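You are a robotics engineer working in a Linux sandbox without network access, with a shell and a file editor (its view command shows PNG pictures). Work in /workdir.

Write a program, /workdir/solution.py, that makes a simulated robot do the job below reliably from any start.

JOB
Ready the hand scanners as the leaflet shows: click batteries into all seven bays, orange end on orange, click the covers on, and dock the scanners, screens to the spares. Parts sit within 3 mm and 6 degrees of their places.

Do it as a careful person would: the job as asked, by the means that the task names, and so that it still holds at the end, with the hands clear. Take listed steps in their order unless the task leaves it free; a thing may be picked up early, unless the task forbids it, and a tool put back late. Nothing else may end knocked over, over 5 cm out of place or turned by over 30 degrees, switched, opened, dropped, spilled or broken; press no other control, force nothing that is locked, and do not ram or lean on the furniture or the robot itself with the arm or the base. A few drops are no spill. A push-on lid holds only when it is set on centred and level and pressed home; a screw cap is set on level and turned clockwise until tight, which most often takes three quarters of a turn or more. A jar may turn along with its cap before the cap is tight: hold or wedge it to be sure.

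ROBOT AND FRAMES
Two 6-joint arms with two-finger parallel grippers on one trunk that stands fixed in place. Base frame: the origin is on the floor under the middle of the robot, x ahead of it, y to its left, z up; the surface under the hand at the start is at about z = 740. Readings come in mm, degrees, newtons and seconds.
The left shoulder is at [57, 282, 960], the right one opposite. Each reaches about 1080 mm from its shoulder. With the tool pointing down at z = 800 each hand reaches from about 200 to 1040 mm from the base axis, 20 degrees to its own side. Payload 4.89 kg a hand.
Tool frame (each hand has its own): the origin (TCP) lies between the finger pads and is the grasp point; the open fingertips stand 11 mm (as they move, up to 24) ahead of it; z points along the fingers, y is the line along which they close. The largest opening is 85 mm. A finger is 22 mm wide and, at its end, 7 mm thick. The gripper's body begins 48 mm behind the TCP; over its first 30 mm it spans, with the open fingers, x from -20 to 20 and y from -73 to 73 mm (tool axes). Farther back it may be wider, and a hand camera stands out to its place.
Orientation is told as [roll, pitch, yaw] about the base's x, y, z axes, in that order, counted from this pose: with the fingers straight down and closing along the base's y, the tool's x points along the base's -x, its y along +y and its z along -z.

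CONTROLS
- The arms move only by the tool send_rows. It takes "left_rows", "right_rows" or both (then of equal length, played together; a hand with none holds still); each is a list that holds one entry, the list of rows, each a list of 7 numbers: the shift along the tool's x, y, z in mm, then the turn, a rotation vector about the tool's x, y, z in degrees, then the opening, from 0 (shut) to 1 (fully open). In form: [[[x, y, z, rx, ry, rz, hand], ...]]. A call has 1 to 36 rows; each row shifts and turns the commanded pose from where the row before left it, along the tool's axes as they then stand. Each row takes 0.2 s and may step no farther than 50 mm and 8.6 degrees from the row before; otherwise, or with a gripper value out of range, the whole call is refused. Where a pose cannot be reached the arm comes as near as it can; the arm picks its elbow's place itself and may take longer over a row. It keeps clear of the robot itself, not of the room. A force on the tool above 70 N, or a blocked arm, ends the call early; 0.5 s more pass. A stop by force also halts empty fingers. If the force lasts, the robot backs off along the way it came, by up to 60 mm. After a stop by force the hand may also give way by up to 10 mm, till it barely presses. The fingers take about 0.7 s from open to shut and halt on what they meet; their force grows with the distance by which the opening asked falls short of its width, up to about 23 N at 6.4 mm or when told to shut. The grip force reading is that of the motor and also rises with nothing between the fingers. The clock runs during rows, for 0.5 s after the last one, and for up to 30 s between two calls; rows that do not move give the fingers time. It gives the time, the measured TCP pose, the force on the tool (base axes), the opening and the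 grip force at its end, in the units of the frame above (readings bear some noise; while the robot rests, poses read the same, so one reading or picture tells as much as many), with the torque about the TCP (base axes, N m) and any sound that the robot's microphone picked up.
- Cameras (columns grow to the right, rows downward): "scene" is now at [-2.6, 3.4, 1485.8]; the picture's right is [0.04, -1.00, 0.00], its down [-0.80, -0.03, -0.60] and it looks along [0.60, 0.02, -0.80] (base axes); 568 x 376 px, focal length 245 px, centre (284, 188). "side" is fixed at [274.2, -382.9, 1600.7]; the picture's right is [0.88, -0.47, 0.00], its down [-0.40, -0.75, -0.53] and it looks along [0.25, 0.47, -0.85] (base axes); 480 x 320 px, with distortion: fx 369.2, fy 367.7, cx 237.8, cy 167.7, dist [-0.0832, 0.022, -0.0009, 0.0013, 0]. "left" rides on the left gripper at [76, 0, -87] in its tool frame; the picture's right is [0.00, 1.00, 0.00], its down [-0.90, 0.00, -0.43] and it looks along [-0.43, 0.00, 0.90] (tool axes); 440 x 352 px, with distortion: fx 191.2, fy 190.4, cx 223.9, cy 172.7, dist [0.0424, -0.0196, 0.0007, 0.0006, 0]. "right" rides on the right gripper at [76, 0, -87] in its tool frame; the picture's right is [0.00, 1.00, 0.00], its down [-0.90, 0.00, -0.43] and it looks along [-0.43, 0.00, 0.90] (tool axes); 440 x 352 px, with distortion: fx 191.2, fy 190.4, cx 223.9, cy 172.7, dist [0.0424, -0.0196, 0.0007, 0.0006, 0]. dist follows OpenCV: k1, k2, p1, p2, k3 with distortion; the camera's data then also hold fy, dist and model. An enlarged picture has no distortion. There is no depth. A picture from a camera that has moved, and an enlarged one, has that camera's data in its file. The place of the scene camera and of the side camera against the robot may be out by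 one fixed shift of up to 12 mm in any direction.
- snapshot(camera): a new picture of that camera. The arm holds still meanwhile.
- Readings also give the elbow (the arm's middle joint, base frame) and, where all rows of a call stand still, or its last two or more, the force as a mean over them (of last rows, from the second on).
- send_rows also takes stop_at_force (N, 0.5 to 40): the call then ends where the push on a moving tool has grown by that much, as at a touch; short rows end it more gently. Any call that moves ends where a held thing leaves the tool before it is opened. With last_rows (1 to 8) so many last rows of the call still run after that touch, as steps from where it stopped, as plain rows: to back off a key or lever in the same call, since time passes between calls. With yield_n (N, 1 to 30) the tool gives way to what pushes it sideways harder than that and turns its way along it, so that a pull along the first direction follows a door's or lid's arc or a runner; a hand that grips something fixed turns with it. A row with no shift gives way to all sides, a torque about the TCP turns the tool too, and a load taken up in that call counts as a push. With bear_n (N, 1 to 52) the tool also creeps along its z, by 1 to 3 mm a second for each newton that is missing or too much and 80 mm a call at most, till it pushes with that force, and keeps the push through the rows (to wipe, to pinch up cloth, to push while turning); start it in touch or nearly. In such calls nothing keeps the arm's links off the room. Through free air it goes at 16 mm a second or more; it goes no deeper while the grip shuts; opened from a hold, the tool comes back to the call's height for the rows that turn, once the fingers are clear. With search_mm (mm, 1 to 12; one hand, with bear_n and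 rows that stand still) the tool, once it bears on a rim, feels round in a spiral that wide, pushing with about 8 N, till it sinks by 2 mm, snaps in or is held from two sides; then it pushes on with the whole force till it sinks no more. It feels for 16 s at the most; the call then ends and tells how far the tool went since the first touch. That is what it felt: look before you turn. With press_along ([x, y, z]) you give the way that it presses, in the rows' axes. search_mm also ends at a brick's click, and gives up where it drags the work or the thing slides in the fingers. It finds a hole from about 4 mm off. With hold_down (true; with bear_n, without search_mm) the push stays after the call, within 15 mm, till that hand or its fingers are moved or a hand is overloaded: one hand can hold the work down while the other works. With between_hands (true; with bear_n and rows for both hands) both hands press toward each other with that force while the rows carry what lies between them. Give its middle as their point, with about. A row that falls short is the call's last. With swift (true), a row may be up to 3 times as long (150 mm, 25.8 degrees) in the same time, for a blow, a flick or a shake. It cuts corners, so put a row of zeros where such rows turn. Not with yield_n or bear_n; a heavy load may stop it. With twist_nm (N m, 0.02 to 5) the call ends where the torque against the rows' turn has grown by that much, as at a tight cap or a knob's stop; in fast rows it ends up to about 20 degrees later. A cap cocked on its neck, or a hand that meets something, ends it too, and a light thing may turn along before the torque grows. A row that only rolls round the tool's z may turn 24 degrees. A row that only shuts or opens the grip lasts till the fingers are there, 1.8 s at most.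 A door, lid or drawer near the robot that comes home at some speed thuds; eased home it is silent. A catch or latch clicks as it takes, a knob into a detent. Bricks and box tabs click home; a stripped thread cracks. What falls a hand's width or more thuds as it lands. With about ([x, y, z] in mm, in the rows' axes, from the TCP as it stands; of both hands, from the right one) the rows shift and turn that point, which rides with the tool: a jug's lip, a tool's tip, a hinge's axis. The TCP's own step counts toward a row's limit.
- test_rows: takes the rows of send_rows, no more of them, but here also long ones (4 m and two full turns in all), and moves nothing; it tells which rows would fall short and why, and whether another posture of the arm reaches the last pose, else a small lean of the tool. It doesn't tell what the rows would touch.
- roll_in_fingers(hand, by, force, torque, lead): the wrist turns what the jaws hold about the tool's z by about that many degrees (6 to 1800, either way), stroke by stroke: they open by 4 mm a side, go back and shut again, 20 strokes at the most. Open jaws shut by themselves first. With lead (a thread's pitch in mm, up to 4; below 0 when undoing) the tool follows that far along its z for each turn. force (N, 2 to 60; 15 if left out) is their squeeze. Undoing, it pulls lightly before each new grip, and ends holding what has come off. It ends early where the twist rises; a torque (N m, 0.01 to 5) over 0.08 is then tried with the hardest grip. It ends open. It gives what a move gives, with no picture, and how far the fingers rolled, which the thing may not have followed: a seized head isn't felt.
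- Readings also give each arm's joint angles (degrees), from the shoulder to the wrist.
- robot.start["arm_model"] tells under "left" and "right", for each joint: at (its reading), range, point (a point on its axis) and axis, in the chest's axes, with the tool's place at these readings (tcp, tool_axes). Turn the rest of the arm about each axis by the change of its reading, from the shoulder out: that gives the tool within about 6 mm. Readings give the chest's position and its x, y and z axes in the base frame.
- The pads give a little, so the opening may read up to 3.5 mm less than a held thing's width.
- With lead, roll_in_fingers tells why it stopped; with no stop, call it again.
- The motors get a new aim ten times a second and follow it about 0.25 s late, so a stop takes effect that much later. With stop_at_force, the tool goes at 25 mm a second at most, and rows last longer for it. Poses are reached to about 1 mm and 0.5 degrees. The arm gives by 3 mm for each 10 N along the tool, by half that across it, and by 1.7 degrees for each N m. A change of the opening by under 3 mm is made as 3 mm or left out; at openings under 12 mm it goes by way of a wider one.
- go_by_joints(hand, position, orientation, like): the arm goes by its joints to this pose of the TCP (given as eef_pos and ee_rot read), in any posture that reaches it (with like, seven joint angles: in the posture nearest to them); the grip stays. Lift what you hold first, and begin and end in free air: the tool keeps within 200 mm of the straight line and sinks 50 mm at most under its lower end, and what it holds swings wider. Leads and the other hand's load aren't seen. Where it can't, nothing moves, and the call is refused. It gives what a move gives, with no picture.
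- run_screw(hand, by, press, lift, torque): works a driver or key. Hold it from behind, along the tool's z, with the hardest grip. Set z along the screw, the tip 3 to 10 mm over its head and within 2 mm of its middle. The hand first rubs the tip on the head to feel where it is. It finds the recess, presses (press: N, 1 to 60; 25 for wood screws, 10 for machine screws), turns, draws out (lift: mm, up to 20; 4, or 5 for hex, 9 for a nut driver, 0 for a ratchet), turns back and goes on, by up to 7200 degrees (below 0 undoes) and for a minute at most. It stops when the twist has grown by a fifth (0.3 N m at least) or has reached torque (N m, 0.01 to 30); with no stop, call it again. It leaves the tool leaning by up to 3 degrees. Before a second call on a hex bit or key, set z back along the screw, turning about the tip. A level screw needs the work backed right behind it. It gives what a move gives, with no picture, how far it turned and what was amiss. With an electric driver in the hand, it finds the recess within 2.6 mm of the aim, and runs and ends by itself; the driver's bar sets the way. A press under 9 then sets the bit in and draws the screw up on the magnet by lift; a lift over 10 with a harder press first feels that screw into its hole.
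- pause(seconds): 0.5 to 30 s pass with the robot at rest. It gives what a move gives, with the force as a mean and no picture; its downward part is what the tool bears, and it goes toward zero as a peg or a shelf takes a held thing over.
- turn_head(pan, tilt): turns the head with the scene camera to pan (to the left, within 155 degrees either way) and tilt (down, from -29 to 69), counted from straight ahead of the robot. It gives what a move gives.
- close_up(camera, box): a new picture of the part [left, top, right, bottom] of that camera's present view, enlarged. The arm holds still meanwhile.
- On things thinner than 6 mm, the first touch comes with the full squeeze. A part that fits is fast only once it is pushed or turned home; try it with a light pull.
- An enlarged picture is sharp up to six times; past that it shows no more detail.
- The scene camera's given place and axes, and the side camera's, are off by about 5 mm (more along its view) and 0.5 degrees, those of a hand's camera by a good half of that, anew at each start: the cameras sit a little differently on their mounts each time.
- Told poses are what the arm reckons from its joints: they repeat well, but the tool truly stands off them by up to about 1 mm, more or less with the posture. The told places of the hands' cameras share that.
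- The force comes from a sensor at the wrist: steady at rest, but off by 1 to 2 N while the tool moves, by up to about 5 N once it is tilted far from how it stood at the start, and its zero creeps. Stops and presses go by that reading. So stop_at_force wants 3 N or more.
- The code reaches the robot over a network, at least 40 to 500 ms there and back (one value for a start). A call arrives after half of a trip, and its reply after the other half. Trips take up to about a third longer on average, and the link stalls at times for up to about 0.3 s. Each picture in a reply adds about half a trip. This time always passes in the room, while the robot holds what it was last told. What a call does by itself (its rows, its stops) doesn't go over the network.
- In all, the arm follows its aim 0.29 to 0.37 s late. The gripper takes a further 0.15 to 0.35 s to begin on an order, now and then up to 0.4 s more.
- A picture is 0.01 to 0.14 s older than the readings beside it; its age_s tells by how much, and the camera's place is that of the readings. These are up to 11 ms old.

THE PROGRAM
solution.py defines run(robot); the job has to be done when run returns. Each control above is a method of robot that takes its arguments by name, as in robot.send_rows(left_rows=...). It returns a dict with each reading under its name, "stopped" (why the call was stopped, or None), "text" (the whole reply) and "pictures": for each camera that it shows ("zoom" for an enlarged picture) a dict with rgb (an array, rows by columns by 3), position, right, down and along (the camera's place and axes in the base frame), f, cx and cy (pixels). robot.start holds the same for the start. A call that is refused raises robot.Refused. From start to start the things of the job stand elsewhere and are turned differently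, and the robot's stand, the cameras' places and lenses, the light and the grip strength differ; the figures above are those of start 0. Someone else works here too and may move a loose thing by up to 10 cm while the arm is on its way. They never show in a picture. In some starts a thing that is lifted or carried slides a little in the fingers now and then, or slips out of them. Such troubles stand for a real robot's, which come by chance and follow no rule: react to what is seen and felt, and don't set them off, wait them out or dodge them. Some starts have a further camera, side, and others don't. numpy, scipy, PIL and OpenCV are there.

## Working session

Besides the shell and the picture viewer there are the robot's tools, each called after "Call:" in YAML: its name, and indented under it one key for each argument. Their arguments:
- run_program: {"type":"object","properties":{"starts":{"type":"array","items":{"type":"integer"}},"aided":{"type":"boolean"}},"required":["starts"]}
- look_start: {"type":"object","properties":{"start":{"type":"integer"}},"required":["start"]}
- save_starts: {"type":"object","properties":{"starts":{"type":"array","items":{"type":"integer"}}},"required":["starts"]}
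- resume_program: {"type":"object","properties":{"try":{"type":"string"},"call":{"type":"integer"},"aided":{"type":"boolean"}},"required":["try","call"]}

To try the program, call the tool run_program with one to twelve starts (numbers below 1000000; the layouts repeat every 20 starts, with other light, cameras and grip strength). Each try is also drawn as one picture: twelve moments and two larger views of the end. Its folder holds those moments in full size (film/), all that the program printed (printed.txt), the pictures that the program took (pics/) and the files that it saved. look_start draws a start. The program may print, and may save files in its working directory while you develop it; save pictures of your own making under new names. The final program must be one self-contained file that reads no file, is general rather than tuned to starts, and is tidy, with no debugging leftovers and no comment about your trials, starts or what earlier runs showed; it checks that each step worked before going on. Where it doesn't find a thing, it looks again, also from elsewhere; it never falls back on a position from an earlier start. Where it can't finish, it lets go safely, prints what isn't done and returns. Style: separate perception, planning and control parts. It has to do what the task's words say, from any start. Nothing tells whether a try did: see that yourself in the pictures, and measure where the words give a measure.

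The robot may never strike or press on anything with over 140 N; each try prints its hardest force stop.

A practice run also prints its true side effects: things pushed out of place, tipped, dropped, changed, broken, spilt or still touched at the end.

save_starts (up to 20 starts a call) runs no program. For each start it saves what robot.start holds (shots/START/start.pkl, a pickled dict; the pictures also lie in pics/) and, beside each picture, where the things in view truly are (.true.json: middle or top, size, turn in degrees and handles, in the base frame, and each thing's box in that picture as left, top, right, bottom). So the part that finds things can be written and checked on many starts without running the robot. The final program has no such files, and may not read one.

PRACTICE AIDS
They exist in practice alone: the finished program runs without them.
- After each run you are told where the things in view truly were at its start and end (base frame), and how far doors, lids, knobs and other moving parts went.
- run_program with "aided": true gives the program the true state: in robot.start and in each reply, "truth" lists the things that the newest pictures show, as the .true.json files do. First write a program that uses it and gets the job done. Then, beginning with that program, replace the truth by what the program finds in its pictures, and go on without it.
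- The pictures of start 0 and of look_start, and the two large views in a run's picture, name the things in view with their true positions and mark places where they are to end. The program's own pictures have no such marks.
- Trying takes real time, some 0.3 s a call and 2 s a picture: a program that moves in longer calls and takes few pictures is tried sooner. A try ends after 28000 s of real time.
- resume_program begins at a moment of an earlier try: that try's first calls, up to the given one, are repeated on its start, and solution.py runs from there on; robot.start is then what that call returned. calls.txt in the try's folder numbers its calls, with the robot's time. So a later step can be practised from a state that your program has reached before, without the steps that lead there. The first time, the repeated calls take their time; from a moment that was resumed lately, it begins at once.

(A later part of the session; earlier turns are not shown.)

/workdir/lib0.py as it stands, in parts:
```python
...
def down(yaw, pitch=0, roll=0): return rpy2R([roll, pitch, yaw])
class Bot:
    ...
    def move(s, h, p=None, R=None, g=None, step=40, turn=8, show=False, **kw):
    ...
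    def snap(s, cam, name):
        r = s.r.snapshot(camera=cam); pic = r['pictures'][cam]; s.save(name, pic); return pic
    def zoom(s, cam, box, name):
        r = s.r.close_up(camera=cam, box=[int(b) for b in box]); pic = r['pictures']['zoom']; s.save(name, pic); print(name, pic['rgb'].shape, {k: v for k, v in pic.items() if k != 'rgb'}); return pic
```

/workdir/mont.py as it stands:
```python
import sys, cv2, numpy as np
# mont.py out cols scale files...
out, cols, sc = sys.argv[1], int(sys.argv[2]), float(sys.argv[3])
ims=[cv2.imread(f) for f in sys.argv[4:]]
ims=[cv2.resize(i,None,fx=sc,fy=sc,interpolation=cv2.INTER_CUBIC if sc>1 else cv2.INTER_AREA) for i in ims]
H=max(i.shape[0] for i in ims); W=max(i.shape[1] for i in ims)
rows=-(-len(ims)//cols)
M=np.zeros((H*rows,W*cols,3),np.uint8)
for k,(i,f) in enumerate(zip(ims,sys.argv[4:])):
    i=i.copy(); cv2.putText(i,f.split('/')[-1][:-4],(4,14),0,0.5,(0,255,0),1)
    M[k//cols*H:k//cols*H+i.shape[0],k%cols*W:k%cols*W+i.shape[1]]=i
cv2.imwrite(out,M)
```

View /workdir/tmp/a.png

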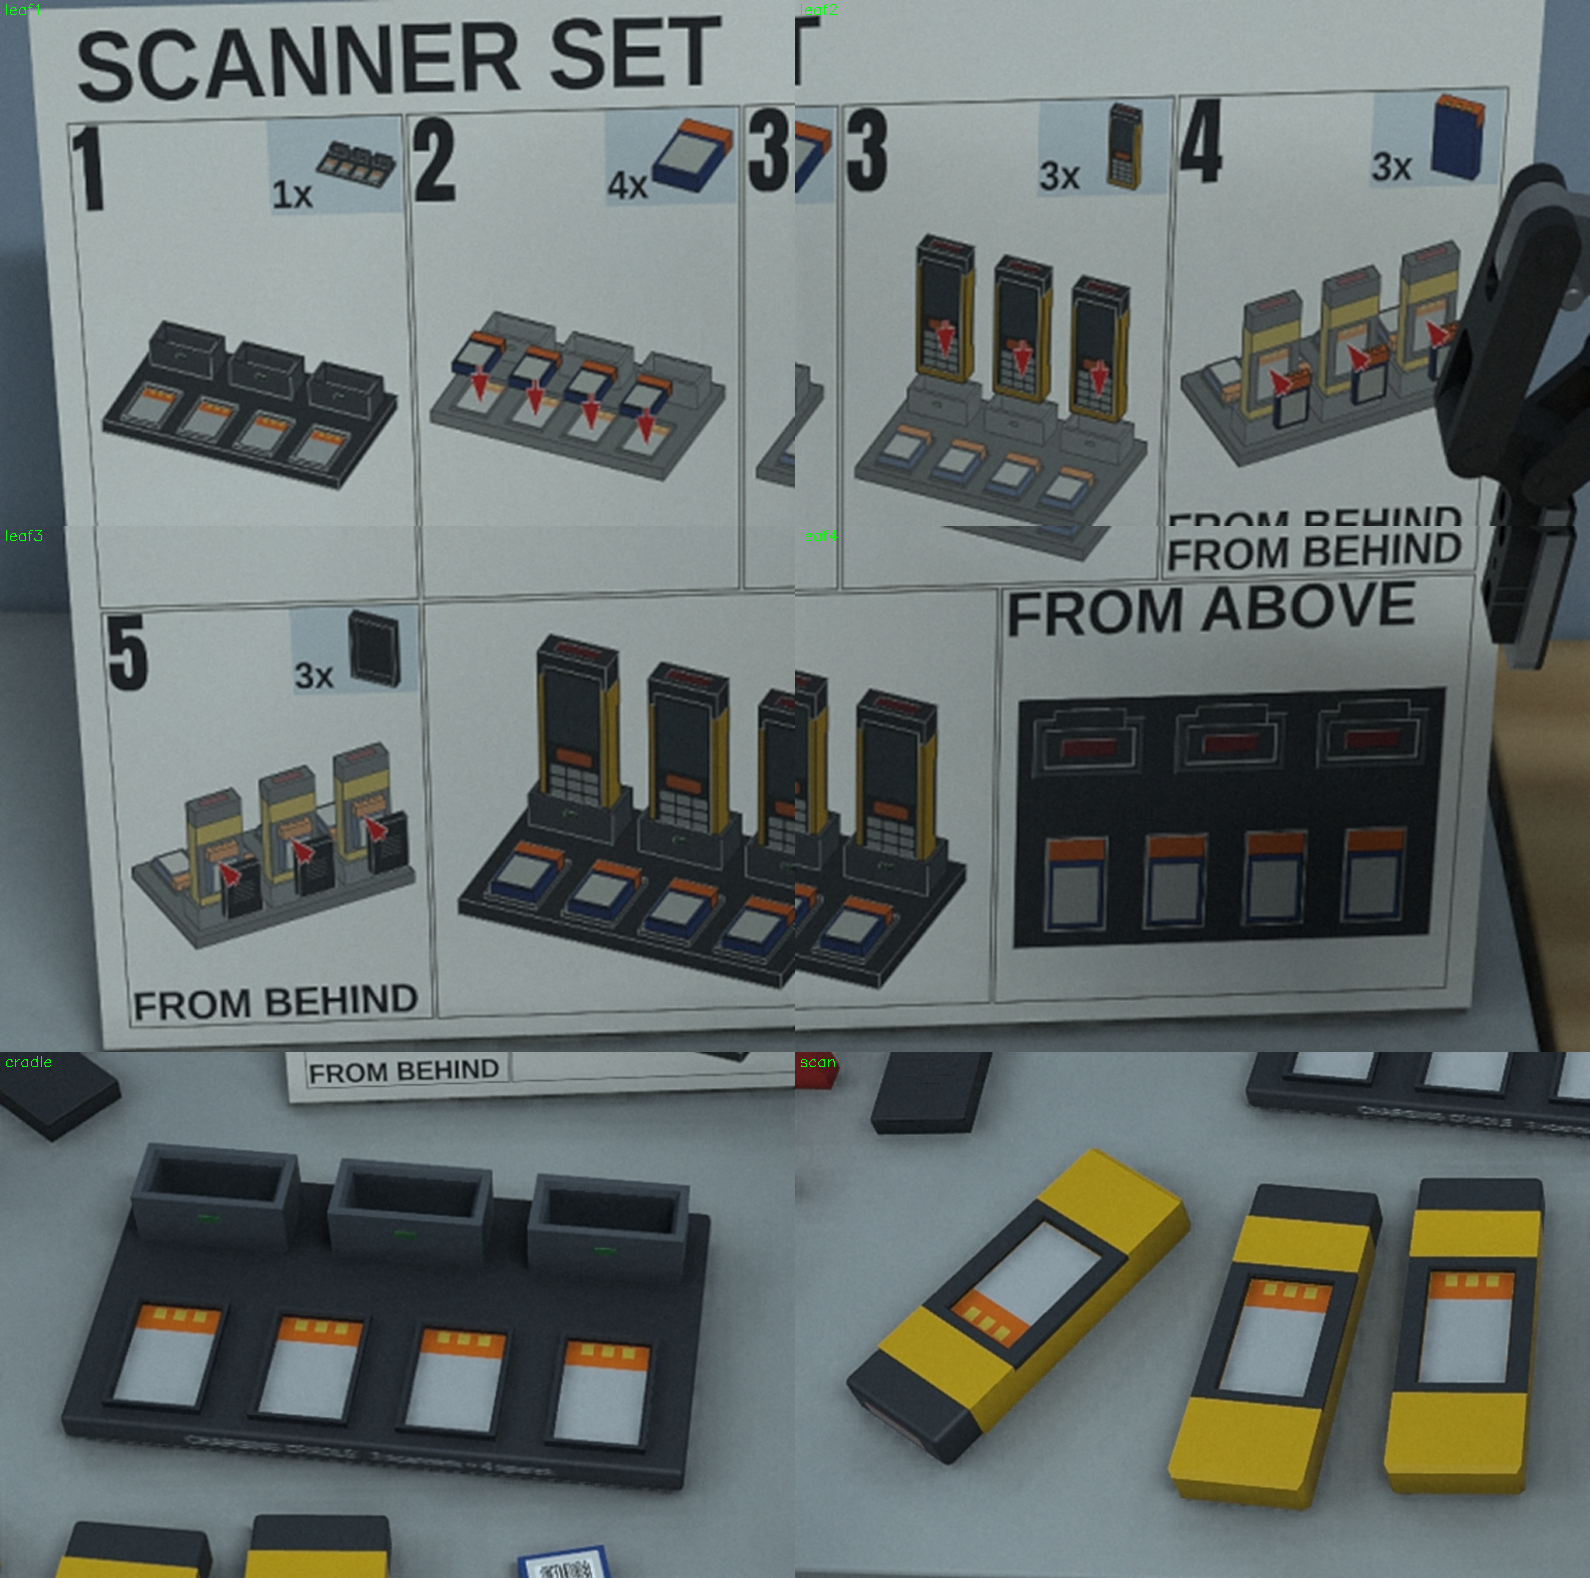

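View /workdir/tmp/b.png

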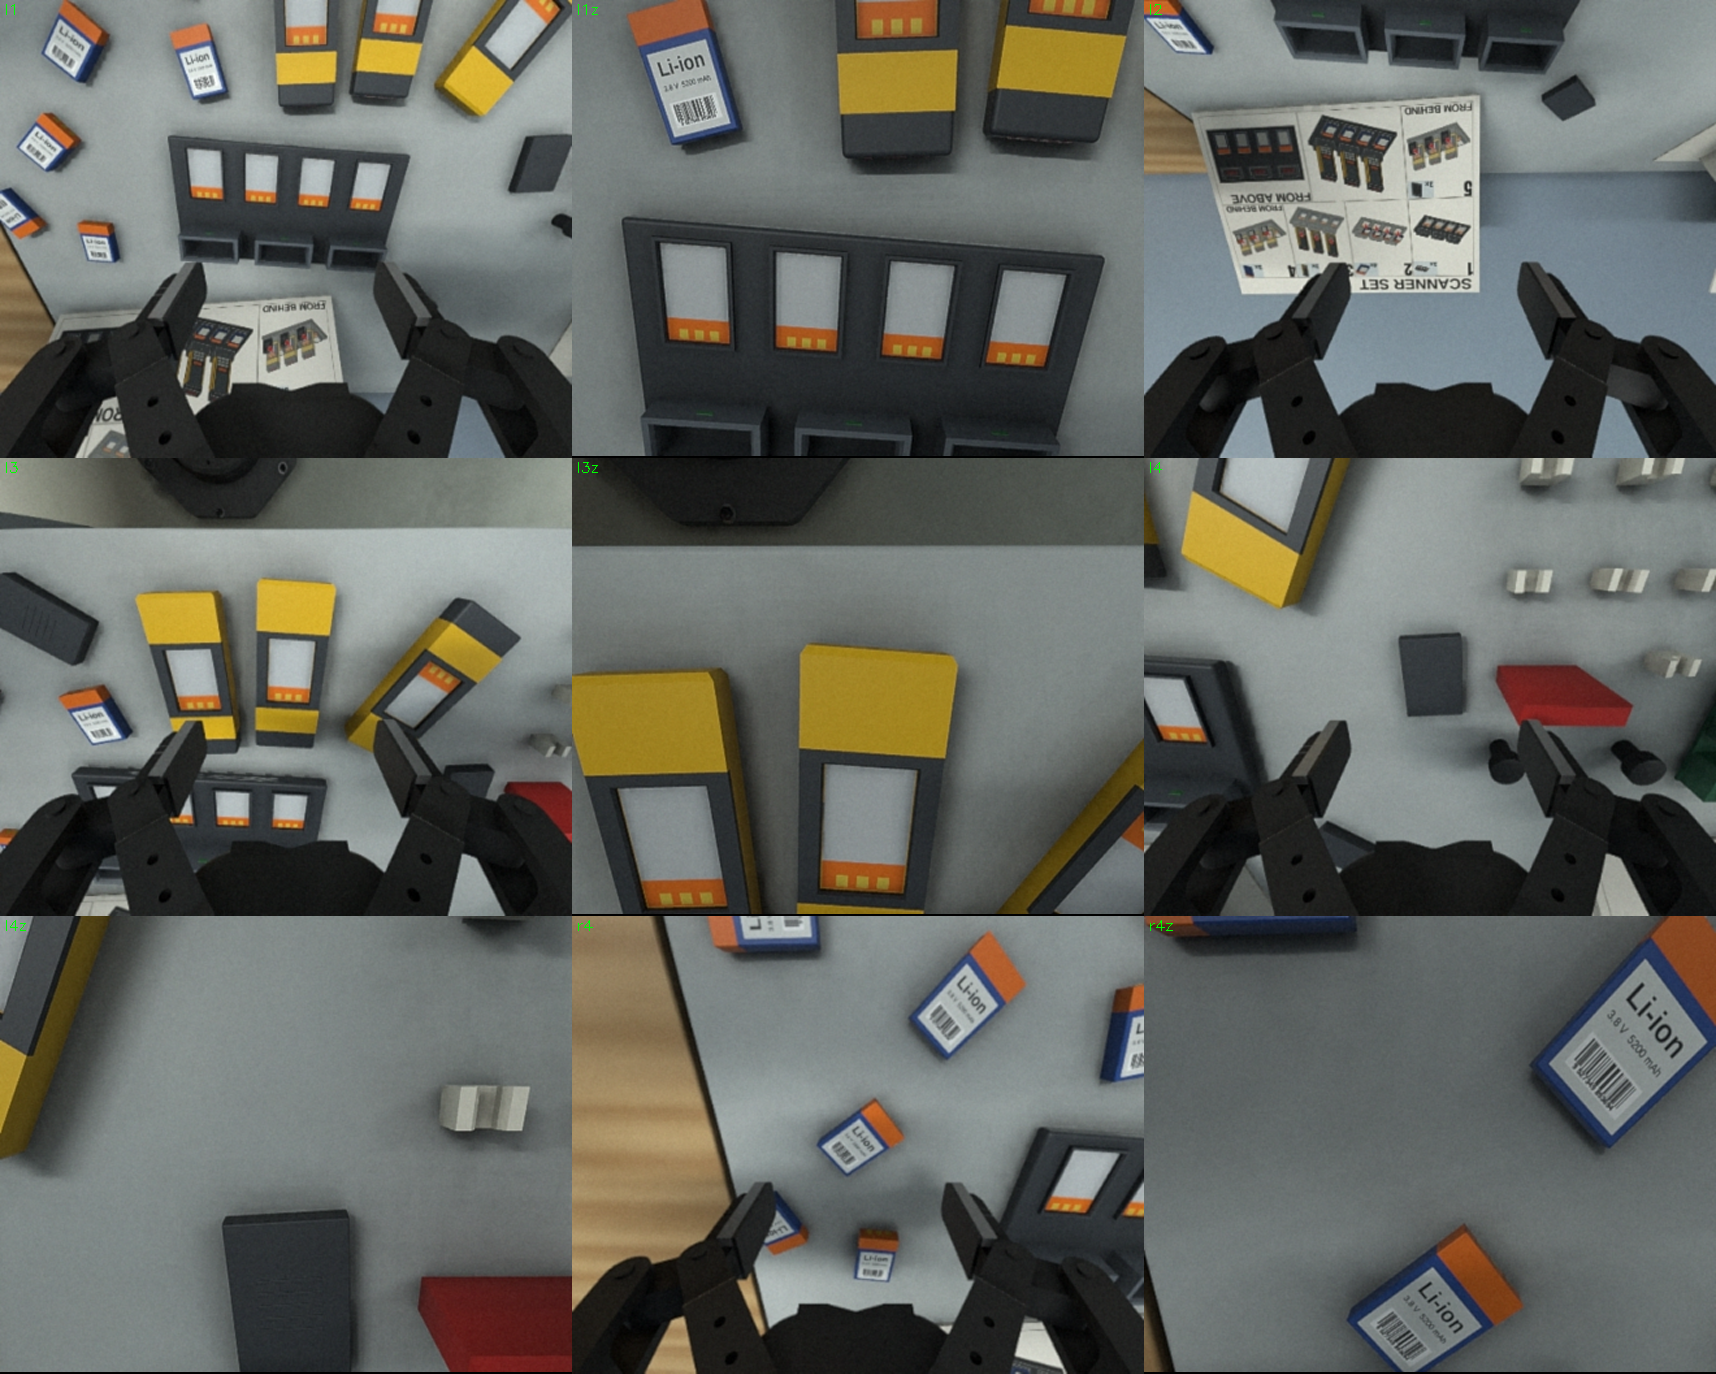

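```bash
cd /workdir; cat > lay.py <<'EOF'
import json, numpy as np, glob
def layout(i):
    out=[]
    for f in glob.glob(f'shots/{i}/pics/*.true.json'):
        for o in json.load(open(f))['things']:
            if not any(o['centre']==q['centre'] for q in out): out.append(o)
    return out
def corners(o):
    a=np.radians(o['yaw']); c,s=np.cos(a),np.sin(a); w,l=o['size'][0]/2,o['size'][1]/2
    return np.array([[-w,-l],[w,-l],[w,l],[-w,l]])@np.array([[c,s],[-s,c]])+o['centre'][:2]
def segd(p,a,b):
    t=np.clip((p-a)@(b-a)/((b-a)@(b-a)),0,1); return np.linalg.norm(a+t*(b-a)-p)
def gap(A,B):
    return min(min(segd(p,Q[k],Q[(k+1)%4]) for p in P for k in range(4)) for P,Q in ((A,B),(B,A)))
if __name__=='__main__':
  for i in range(20):
    L=layout(i)
    print(i, [(o['centre'][:2],o['yaw']) for o in L if 'cradle' in o['name']])
    for n in ('hand scanner','scanner battery','battery cover'):
        print('  ',n[-7:], ' '.join('(%d,%d|%d g%d L%d R%d)'%(*o['centre'][:2],o['yaw'],min(gap(corners(o),corners(q)) for q in L if q is not o),np.hypot(o['centre'][0]-60,o['centre'][1]-420),np.hypot(o['centre'][0]-60,o['centre'][1]+420)) for o in L if o['name']==n))
EOF
python3 lay.py
cat lib0.py > solution.py; cat >> solution.py <<'EOF'
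def look(b, h, target, dist, yaw, elev, name, zooms=(2,)):
    # camera axis through the target; elev is the angle of the view from the vertical
    R = Rot.from_euler('z', yaw, degrees=True).as_matrix() @ down(0, 25.45 - elev)
    along = R @ np.array([-0.4297, 0, 0.903])
    p = np.array(target) - along*dist - R @ np.array([76, 0, -87])
    if np.linalg.norm((p - b.p[h])[:2]) > 30:
        hi = max(p[2], b.p[h][2], 880)
        b.move(h, [*b.p[h][:2], hi]); b.move(h, [*p[:2], hi], R)
    b.move(h, p, R)
    b.snap(h, name)
    for z in zooms:
        b.zoom(h, [220-220/z, 172-176/z, 220+220/z, 172+176/z], f'{name}_z{z}')
def run(robot):
    b = Bot(robot)
    b.move('left', [550, 450, 1000])
    look(b, 'right', [561, -159, 753], 150, 0, 0, 'bat0', (2,))
    look(b, 'right', [688, -144, 746], 190, 0, 55, 'bat1', (3,))
    look(b, 'right', [396, 8, 752], 150, 0, 0, 'cov0', (2,))
    look(b, 'right', [396, 8, 752], 170, 54, 40, 'cov1', (2,))
    look(b, 'right', [396, 8, 752], 170, -36, 40, 'cov2', (2,))
    b.move('right', [500, -50, 950]); b.move('right', [550, -350, 1000], down(0))
    look(b, 'left', [447, 124, 762], 170, 0, 0, 'sc0', (2,))
    look(b, 'left', [447, 124, 762], 200, 0, 40, 'sc1', (3,))
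    look(b, 'left', [447, 124, 762], 200, -90, 45, 'sc2', (2,))
    look(b, 'left', [639, 105, 762], 220, 0, 0, 'cr0', (2,))
    look(b, 'left', [600, 75, 762], 150, 0, 0, 'cr1', (2,))
    look(b, 'left', [690, 102, 784], 150, 0, 0, 'cr2', (2,))
    look(b, 'left', [600, 75, 762], 220, 0, 45, 'cr3', (3,))
    look(b, 'left', [639, 195, 762], 220, -90, 50, 'cr4', (2,))
EOF
```

```text
0 [([639.0, 105.0], -94.0)]
   scanner (455,322|59 g30 L406 R840) (439,205|-94 g17 L435 R730) (447,124|-88 g17 L487 R667)
   battery (647,-236|-64 g47 L880 R615) (379,-88|169 g31 L599 R460) (561,-159|38 g51 L765 R564) (688,-144|84 g47 L844 R685) (485,21|102 g23 L582 R612) (469,-96|47 g38 L658 R521) (425,-210|-178 g63 L728 R421)
   y cover (586,400|-87 g27 L526 R974) (795,296|-41 g60 L745 R1026) (396,8|144 g23 L531 R544)
1 [([712.0, -33.0], -79.0)]
   scanner (620,305|-3 g23 L571 R916) (482,211|-87 g29 L470 R759) (507,118|-94 g29 L539 R699)
   battery (435,10|81 g20 L555 R570) (563,-131|-96 g32 L746 R580) (558,-232|-137 g27 L820 R532) (764,-236|-88 g52 L962 R727) (480,-59|124 g26 L637 R553) (473,-134|-89 g26 L691 R502) (466,-215|-62 g27 L753 R454)
   y cover (758,263|-79 g75 L715 R976) (645,168|-154 g23 L636 R829) (519,33|-94 g20 L600 R644)
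2 [([695.0, -1.0], -84.0)]
   scanner (511,307|-87 g23 L464 R855) (505,199|-85 g17 L496 R762) (498,120|-89 g17 L530 R695)
   battery (799,-219|35 g59 L976 R765) (540,22|-32 g35 L623 R652) (622,-258|-9 g35 L880 R584) (549,-229|156 g31 L812 R524) (437,-70|-71 g27 L618 R514) (450,-139|-86 g19 L681 R480) (527,-146|-92 g19 L733 R541)
   y cover (648,272|107 g23 L606 R908) (558,402|-76 g36 L498 R961) (445,29|-115 g28 L548 R591)
3 [([714.0, 49.0], -83.0)]
   scanner (547,368|-70 g48 L489 R926) (470,241|78 g16 L447 R777) (528,144|-93 g16 L543 R732)
   battery (523,-85|-98 g32 L685 R571) (574,-166|-112 g26 L779 R573) (666,-252|171 g35 L904 R628) (737,-170|38 g30 L898 R721) (463,-196|-29 g49 L736 R461) (438,-2|-2 g43 L566 R563) (652,-154|-160 g26 L824 R649)
   y cover (714,331|73 g60 L660 R995) (603,263|129 g16 L565 R872) (536,39|50 g39 L609 R661)
4 [([726.0, -26.0], -85.0)]
   scanner (527,281|-116 g40 L487 R842) (501,151|-90 g35 L516 R721) (524,59|-89 g20 L587 R666)
   battery (537,-111|-111 g19 L713 R568) (647,-251|-19 g42 L891 R610) (546,-278|-111 g23 L850 R506) (760,-227|-25 g34 L953 R726) (557,-213|-97 g23 L804 R538) (429,-148|148 g31 L677 R458) (457,-251|129 g35 L779 R431)
   y cover (530,-27|135 g19 L648 R612) (658,219|168 g40 L630 R875) (436,-61|88 g23 L610 R519)
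5 [([707.0, -59.0], -80.0)]
   scanner (486,239|153 g29 L462 R784) (509,104|-87 g29 L549 R690) (486,9|-94 g30 L591 R604)
   battery (742,-259|170 g35 L962 R700) (440,-91|-117 g47 L636 R502) (569,-288|-44 g21 L871 R525) (651,-284|138 g21 L919 R606) (456,-270|-129 g52 L795 R423) (548,-74|94 g30 L694 R598) (539,-160|-92 g47 L752 R545)
   y cover (773,141|80 g33 L765 R907) (614,249|74 g39 L579 R868) (659,146|-115 g38 L658 R824)
6 [([678.0, 42.0], -87.0)]
   scanner (439,345|-28 g55 L386 R853) (478,183|-89 g40 L480 R733) (488,41|75 g32 L571 R629)
   battery (519,-90|159 g34 L686 R565) (796,-204|-169 g64 L964 R767) (519,-263|-84 g26 L822 R485) (689,-189|-6 g64 L875 R670) (538,-182|-108 g34 L768 R533) (432,-227|58 g31 L746 R419) (598,-265|20 g26 L871 R559)
   y cover (630,256|-108 g49 L593 R884) (795,369|125 g92 L736 R1078) (640,377|6 g58 L581 R985)
7 [([741.0, 11.0], -85.0)]
   scanner (527,245|-82 g17 L498 R812) (545,161|-92 g17 L549 R756) (547,76|-91 g24 L596 R695)
   battery (581,-312|-173 g34 L898 R532) (582,-89|-83 g30 L729 R618) (633,-214|-12 g46 L854 R608) (794,-260|-26 g78 L1000 R751) (498,-231|-130 g33 L784 R477) (484,-316|41 g33 L849 R436) (663,-314|98 g34 L949 R612)
   y cover (823,219|-86 g43 L789 R995) (668,343|-1 g25 L612 R975) (579,-7|-107 g24 L672 R663)
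8 [([642.0, 77.0], -96.0)]
   scanner (580,400|92 g38 L520 R970) (458,280|-82 g21 L421 R805) (450,123|-97 g42 L490 R668)
   battery (500,-76|-6 g22 L663 R558) (592,-174|87 g25 L797 R586) (488,-210|-115 g44 L761 R476) (669,-124|-91 g25 L816 R677) (568,-107|92 g22 L731 R596) (407,-111|-99 g35 L634 R464) (369,-183|-123 g35 L677 R389)
   y cover (715,283|-17 g41 L669 R960) (591,295|-29 g21 L545 R890) (404,-19|-137 g35 L557 R528)
9 [([687.0, -57.0], -89.0)]
   scanner (503,251|57 g49 L474 R804) (485,110|-98 g30 L526 R679) (489,20|-96 g30 L586 R614)
   battery (549,-108|-77 g28 L719 R580) (558,-185|-85 g24 L783 R550) (741,-287|37 g38 L981 R693) (638,-278|129 g32 L906 R595) (457,-168|-85 g25 L709 R470) (461,-253|-84 g45 L783 R434) (551,-312|-116 g32 L881 R502)
   y cover (629,146|-167 g33 L631 R802) (705,259|33 g48 L664 R936) (454,-86|31 g25 L641 R516)
10 [([639.0, -33.0], -90.0)]
   scanner (465,298|-106 g41 L422 R824) (522,181|-89 g35 L520 R758) (438,88|-91 g22 L503 R633)
   battery (478,-97|-61 g20 L664 R528) (542,-256|40 g29 L830 R509) (705,-303|-6 g45 L968 R655) (625,-233|-106 g29 L863 R595) (394,4|-109 g30 L533 R539) (394,-99|48 g20 L617 R463) (421,-229|21 g62 L742 R408)
   y cover (677,184|77 g32 L660 R863) (646,282|139 g32 L602 R914) (505,-2|43 g18 L613 R610)
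11 [([676.0, -28.0], -89.0)]
   scanner (505,279|-70 g19 L466 R828) (458,163|-91 g28 L473 R705) (502,-5|-89 g21 L613 R606)
   battery (524,-178|26 g32 L756 R523) (652,-326|-72 g56 L952 R599) (529,-276|-29 g30 L839 R490) (474,-90|-38 g23 L656 R529) (742,-262|-133 g51 L964 R700) (633,-221|110 g31 L859 R606) (438,-296|-107 g30 L809 R397)
   y cover (839,207|-47 g48 L807 R999) (774,296|-104 g48 L724 R1011) (469,80|-99 g28 L531 R645)
12 [([677.0, 50.0], -90.0)]
   scanner (549,369|108 g35 L491 R928) (479,217|-81 g45 L465 R762) (484,79|-81 g37 L544 R654)
   battery (610,-144|-17 g25 L787 R615) (693,-141|-135 g22 L845 R691) (564,-260|66 g20 L846 R528) (692,-229|135 g22 L905 R660) (440,-124|-158 g22 L663 R481) (531,-190|-102 g20 L770 R524) (446,-42|124 g22 L602 R540)
   y cover (672,263|-89 g55 L631 R917) (801,308|174 g72 L749 R1038) (551,-14|179 g25 L655 R637)
13 [([707.0, 60.0], -98.0)]
   scanner (539,336|2 g22 L486 R894) (490,206|87 g20 L480 R759) (495,127|-91 g20 L524 R698)
   battery (557,-56|92 g26 L688 R616) (593,-161|-112 g21 L788 R592) (489,-176|44 g42 L734 R493) (669,-157|-158 g21 L838 R663) (427,-41|67 g63 L589 R527) (633,-237|42 g22 L871 R601) (758,-187|14 g39 L925 R735)
   y cover (451,326|-68 g22 L402 R842) (719,333|132 g67 L664 R1000) (503,39|-127 g23 L584 R637)
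14 [([696.0, -2.0], -98.0)]
   scanner (506,323|84 g54 L456 R866) (483,185|-102 g49 L483 R738) (505,72|-102 g25 L564 R663)
   battery (513,-12|99 g25 L625 R609) (445,-220|-125 g25 L746 R433) (639,-203|-176 g33 L850 R618) (523,-258|8 g20 L821 R490) (546,-178|155 g20 L770 R542) (795,-246|-72 g34 L991 R755) (709,-255|-3 g33 L936 R669)
   y cover (683,339|-108 g34 L628 R981) (761,188|86 g38 L738 R927) (437,-73|-4 g28 L620 R512)
15 [([794.0, -52.0], -92.0)]
   scanner (612,234|-95 g20 L582 R855) (594,128|-68 g20 L608 R765) (598,20|-89 g16 L670 R695)
   battery (616,-56|-14 g16 L731 R664) (769,-279|-66 g53 L995 R722) (541,-298|-178 g67 L864 R496) (685,-362|171 g32 L1001 R627) (522,-158|11 g27 L739 R531) (655,-281|-90 g32 L919 R611) (920,-248|138 g60 L1088 R877)
   y cover (824,185|152 g60 L799 R974) (746,288|-153 g43 L698 R985) (534,-65|-129 g18 L678 R592)
16 [([709.0, -108.0], -92.0)]
   scanner (470,188|-175 g24 L471 R733) (476,56|-95 g14 L552 R632) (513,-22|-89 g14 L632 R603)
   battery (775,-301|43 g23 L1015 R724) (445,-369|62 g47 L877 R388) (554,-247|-71 g43 L830 R523) (590,-418|-4 g63 L991 R530) (705,-384|-39 g39 L1030 R646) (423,-265|-178 g47 L775 R394) (658,-299|70 g31 L935 R610)
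   y cover (611,88|-128 g23 L643 R749) (636,188|-67 g34 L620 R837) (499,-152|-134 g51 L721 R514)
17 [([660.0, -75.0], -89.0)]
   scanner (461,100|-146 g16 L513 R656) (697,200|170 g36 L673 R888) (452,-23|-88 g16 L591 R557)
   battery (375,-353|148 g53 L834 R322) (516,-104|-29 g21 L694 R554) (646,-290|-118 g42 L920 R600) (553,-316|40 g25 L885 R503) (468,-218|-70 g23 L757 R455) (479,-294|-17 g23 L827 R437) (607,-395|100 g38 L981 R547)
   y cover (589,119|102 g35 L608 R755) (572,257|-87 g19 L537 R848) (409,-133|-131 g42 L653 R451)
18 [([659.0, 50.0], -87.0)]
   scanner (436,353|-108 g41 L381 R859) (462,192|-14 g37 L462 R732) (467,47|89 g20 L552 R619)
   battery (495,-29|68 g20 L625 R584) (688,-181|45 g35 L869 R671) (497,-235|-28 g29 L787 R474) (605,-135|-121 g16 L777 R615) (395,-65|54 g45 L589 R488) (488,-101|172 g20 L674 R533) (417,-215|14 g29 L728 R411)
   y cover (589,247|-89 g42 L556 R851) (606,366|-77 g53 L548 R957) (580,-221|-176 g29 L825 R556)
19 [([652.0, -81.0], -92.0)]
   scanner (741,236|173 g27 L705 R945) (428,244|84 g33 L407 R759) (435,102|6 g33 L491 R642)
   battery (385,-360|-96 g25 L845 R330) (513,-230|-73 g31 L792 R491) (476,-329|-96 g29 L856 R425) (703,-316|-118 g55 L977 R651) (586,-302|68 g41 L893 R539) (372,-163|-35 g35 L661 R404) (398,-286|8 g25 L782 R363)
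   y cover (649,130|51 g38 L656 R805) (648,254|-56 g27 L610 R894) (393,-59|-57 g35 L583 R491)
```

Call:
run_program:
  starts: [0]

```text
start 0: the program ran to its end; ended at 88 s after 66 calls; force stops 0; side effects: none; picture: runs/003_start0/film.png
truly, at the start (base frame, mm): charging cradle middle [639.0, 105.0, 762.0], turned -94.0 degrees; hand scanner middle [455.0, 322.0, 751.0], turned 59.0 degrees; hand scanner middle [439.0, 205.0, 751.0], turned -94.0 degrees; hand scanner middle [447.0, 124.0, 751.0], turned -88.0 degrees; scanner battery middle [647.0, -236.0, 746.0], turned -64.0 degrees; scanner battery middle [379.0, -88.0, 746.0], turned 169.0 degrees; scanner battery middle [561.0, -159.0, 746.0], turned 38.0 degrees; scanner battery middle [688.0, -144.0, 746.0], turned 84.0 degrees; scanner battery middle [485.0, 21.0, 746.0], turned 102.0 degrees; scanner battery middle [469.0, -96.0, 746.0], turned 47.0 degrees; scanner battery middle [425.0, -210.0, 746.0], turned -178.0 degrees; battery cover middle [586.0, 400.0, 746.0], turned -87.0 degrees; battery cover middle [795.0, 296.0, 746.0], turned -41.0 degrees; battery cover middle [396.0, 8.0, 746.0], turned 144.0 degrees; red end stop middle [585.0, 480.0, 771.0], turned 0.0 degrees; bearing block middle [517.0, 460.0, 751.0], turned -90.0 degrees
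truly, at the end (base frame, mm): charging cradle middle [639.0, 105.0, 762.0], turned -94.0 degrees; hand scanner middle [455.0, 322.0, 751.0], turned 59.0 degrees; hand scanner middle [439.0, 205.0, 751.0], turned -94.0 degrees; hand scanner middle [447.0, 124.0, 751.0], turned -88.0 degrees; scanner battery middle [647.0, -236.0, 746.0], turned -64.0 degrees; scanner battery middle [379.0, -88.0, 746.0], turned 169.0 degrees; scanner battery middle [561.0, -159.0, 746.0], turned 38.0 degrees; scanner battery middle [688.0, -144.0, 746.0], turned 84.0 degrees; scanner battery middle [485.0, 21.0, 746.0], turned 102.0 degrees; scanner battery middle [469.0, -96.0, 746.0], turned 47.0 degrees; scanner battery middle [425.0, -210.0, 746.0], turned -178.0 degrees; battery cover middle [586.0, 400.0, 746.0], turned -87.0 degrees; battery cover middle [795.0, 296.0, 746.0], turned -41.0 degrees; battery cover middle [396.0, 8.0, 746.0], turned 144.0 degrees; track thumb nut middle [659.0, 460.0, 756.0], turned -90.0 degrees; red end stop middle [585.0, 480.0, 771.0], turned 0.0 degrees
at [630.6, 75.6, 879.8] [0.0, 25.4, 0.2] F [0.3, 1.2, -1.1] T [-0.11, 0.1, 0.08] w 85.2 0.0   []
left t 68.0 cmd [631.2, 75.0, 800.8] at [630.8, 75.6, 800.3] [0.0, 25.5, 0.2] F [-0.1, 1.1, -0.1] T [-0.11, 0.0, 0.07] w 85.2 0.0   []
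cr1_z2 (351, 440, 3) {'position': array([599.3,  74.9, 911.7]), 'right': array([-6.2e-03,  1.0e+00, -2.0e-04]), 'down': array([1.    , 0.0062, 0.0017]), 'along': array([ 1.7e-03, -2.0e-04, -1.0e+00]), 'f': 382.5, 'cx': 227.6, 'cy': 176.8, 'age_s': 0.029}
left t 70.5 cmd [631.2, 75.0, 880.0] at [631.1, 75.4, 879.9] [0.0, 25.3, 0.2] F [-0.3, 0.9, -0.9] T [-0.08, 0.0, 0.05] w 85.2 0.0   []
left t 72.1 cmd [721.2, 102.0, 880.0] at [721.2, 102.5, 880.2] [-0.1, 25.5, 0.2] F [-0.5, 0.6, -1.5] T [-0.06, 0.02, 0.03] w 85.2 0.0   []
left t 73.5 cmd [721.2, 102.0, 822.8] at [721.4, 102.4, 822.8] [0.0, 25.5, 0.2] F [-0.5, 1.1, -0.4] T [-0.12, -0.04, 0.08] w 85.2 0.2   []
cr2_z2 (351, 440, 3) {'position': array([689.7, 102.1, 933.6]), 'right': array([-5.9e-03,  1.0e+00, -1.0e-04]), 'down': array([1.    , 0.0059, 0.0012]), 'along': array([ 1.2e-03, -1.0e-04, -1.0e+00]), 'f': 382.5, 'cx': 227.6, 'cy': 176.8, 'age_s': 0.041}
left t 76.0 cmd [721.2, 102.0, 880.0] at [721.1, 102.6, 879.9] [0.0, 25.3, 0.2] F [-0.3, 0.3, -1.4] T [-0.01, 0.03, 0.01] w 85.2 0.0   []
left t 78.2 cmd [545.2, 75.0, 880.0] at [544.6, 75.6, 880.6] [0.0, -19.5, 0.0] F [-0.6, -0.9, -0.4] T [0.1, -0.08, 0.03] w 85.2 0.1   []
left t 79.4 cmd [545.2, 75.0, 861.0] at [544.6, 75.2, 861.1] [0.1, -19.3, 0.0] F [-0.8, -0.8, -0.1] T [0.1, -0.09, 0.03] w 85.2 0.0   []
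cr3_z3 (351, 440, 3) {'position': array([444.1,  75.1, 917.2]), 'right': array([-0.0022,  1.    ,  0.0015]), 'down': array([7.090e-01, 5.000e-04, 7.052e-01]), 'along': array([ 0.7052,  0.0026, -0.709 ]), 'f': 572.9, 'cx': 233.0, 'cy': 178.8, 'age_s': 0.042}
left t 81.7 cmd [545.2, 75.0, 880.0] at [544.9, 75.3, 879.8] [0.1, -19.3, 0.0] F [-0.7, -0.3, -0.3] T [0.02, -0.11, 0.0] w 85.2 0.0   []
left t 85.1 cmd [639.0, 258.3, 880.0] at [639.1, 259.0, 879.9] [-0.2, -24.7, -89.8] F [-0.9, -1.2, -0.3] T [0.12, -0.13, 0.04] w 85.2 0.0   []
left t 86.3 cmd [639.0, 258.3, 855.9] at [638.3, 259.1, 856.0] [-0.2, -24.7, -89.9] F [-0.7, -1.1, -0.1] T [0.13, -0.11, 0.04] w 85.2 0.0   []
cr4_z2 (351, 440, 3) {'position': array([638.1, 364.4, 902.9]), 'right': array([ 1.    ,  0.0036, -0.0022]), 'down': array([ 0.004 , -0.6408,  0.7677]), 'along': array([ 0.0014, -0.7677, -0.6408]), 'f': 382.5, 'cx': 227.6, 'cy': 176.8, 'age_s': 0.032}
```

```bash
cd /workdir; d=runs/003_start0; python3 mont.py tmp/a.png 3 1.35 $d/bat0_z2.png $d/bat1_z3.png $d/cov0_z2.png $d/cov1_z2.png $d/cov2_z2.png $d/sc0.png $d/sc0_z2.png $d/sc1_z3.png $d/sc2_z2.png;  python3 mont.py tmp/b.png 3 1.35 $d/cr0.png $d/cr0_z2.png $d/cr1_z2.png $d/cr2_z2.png $d/cr3_z3.png $d/cr4_z2.png
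```

```text
(no output)
```

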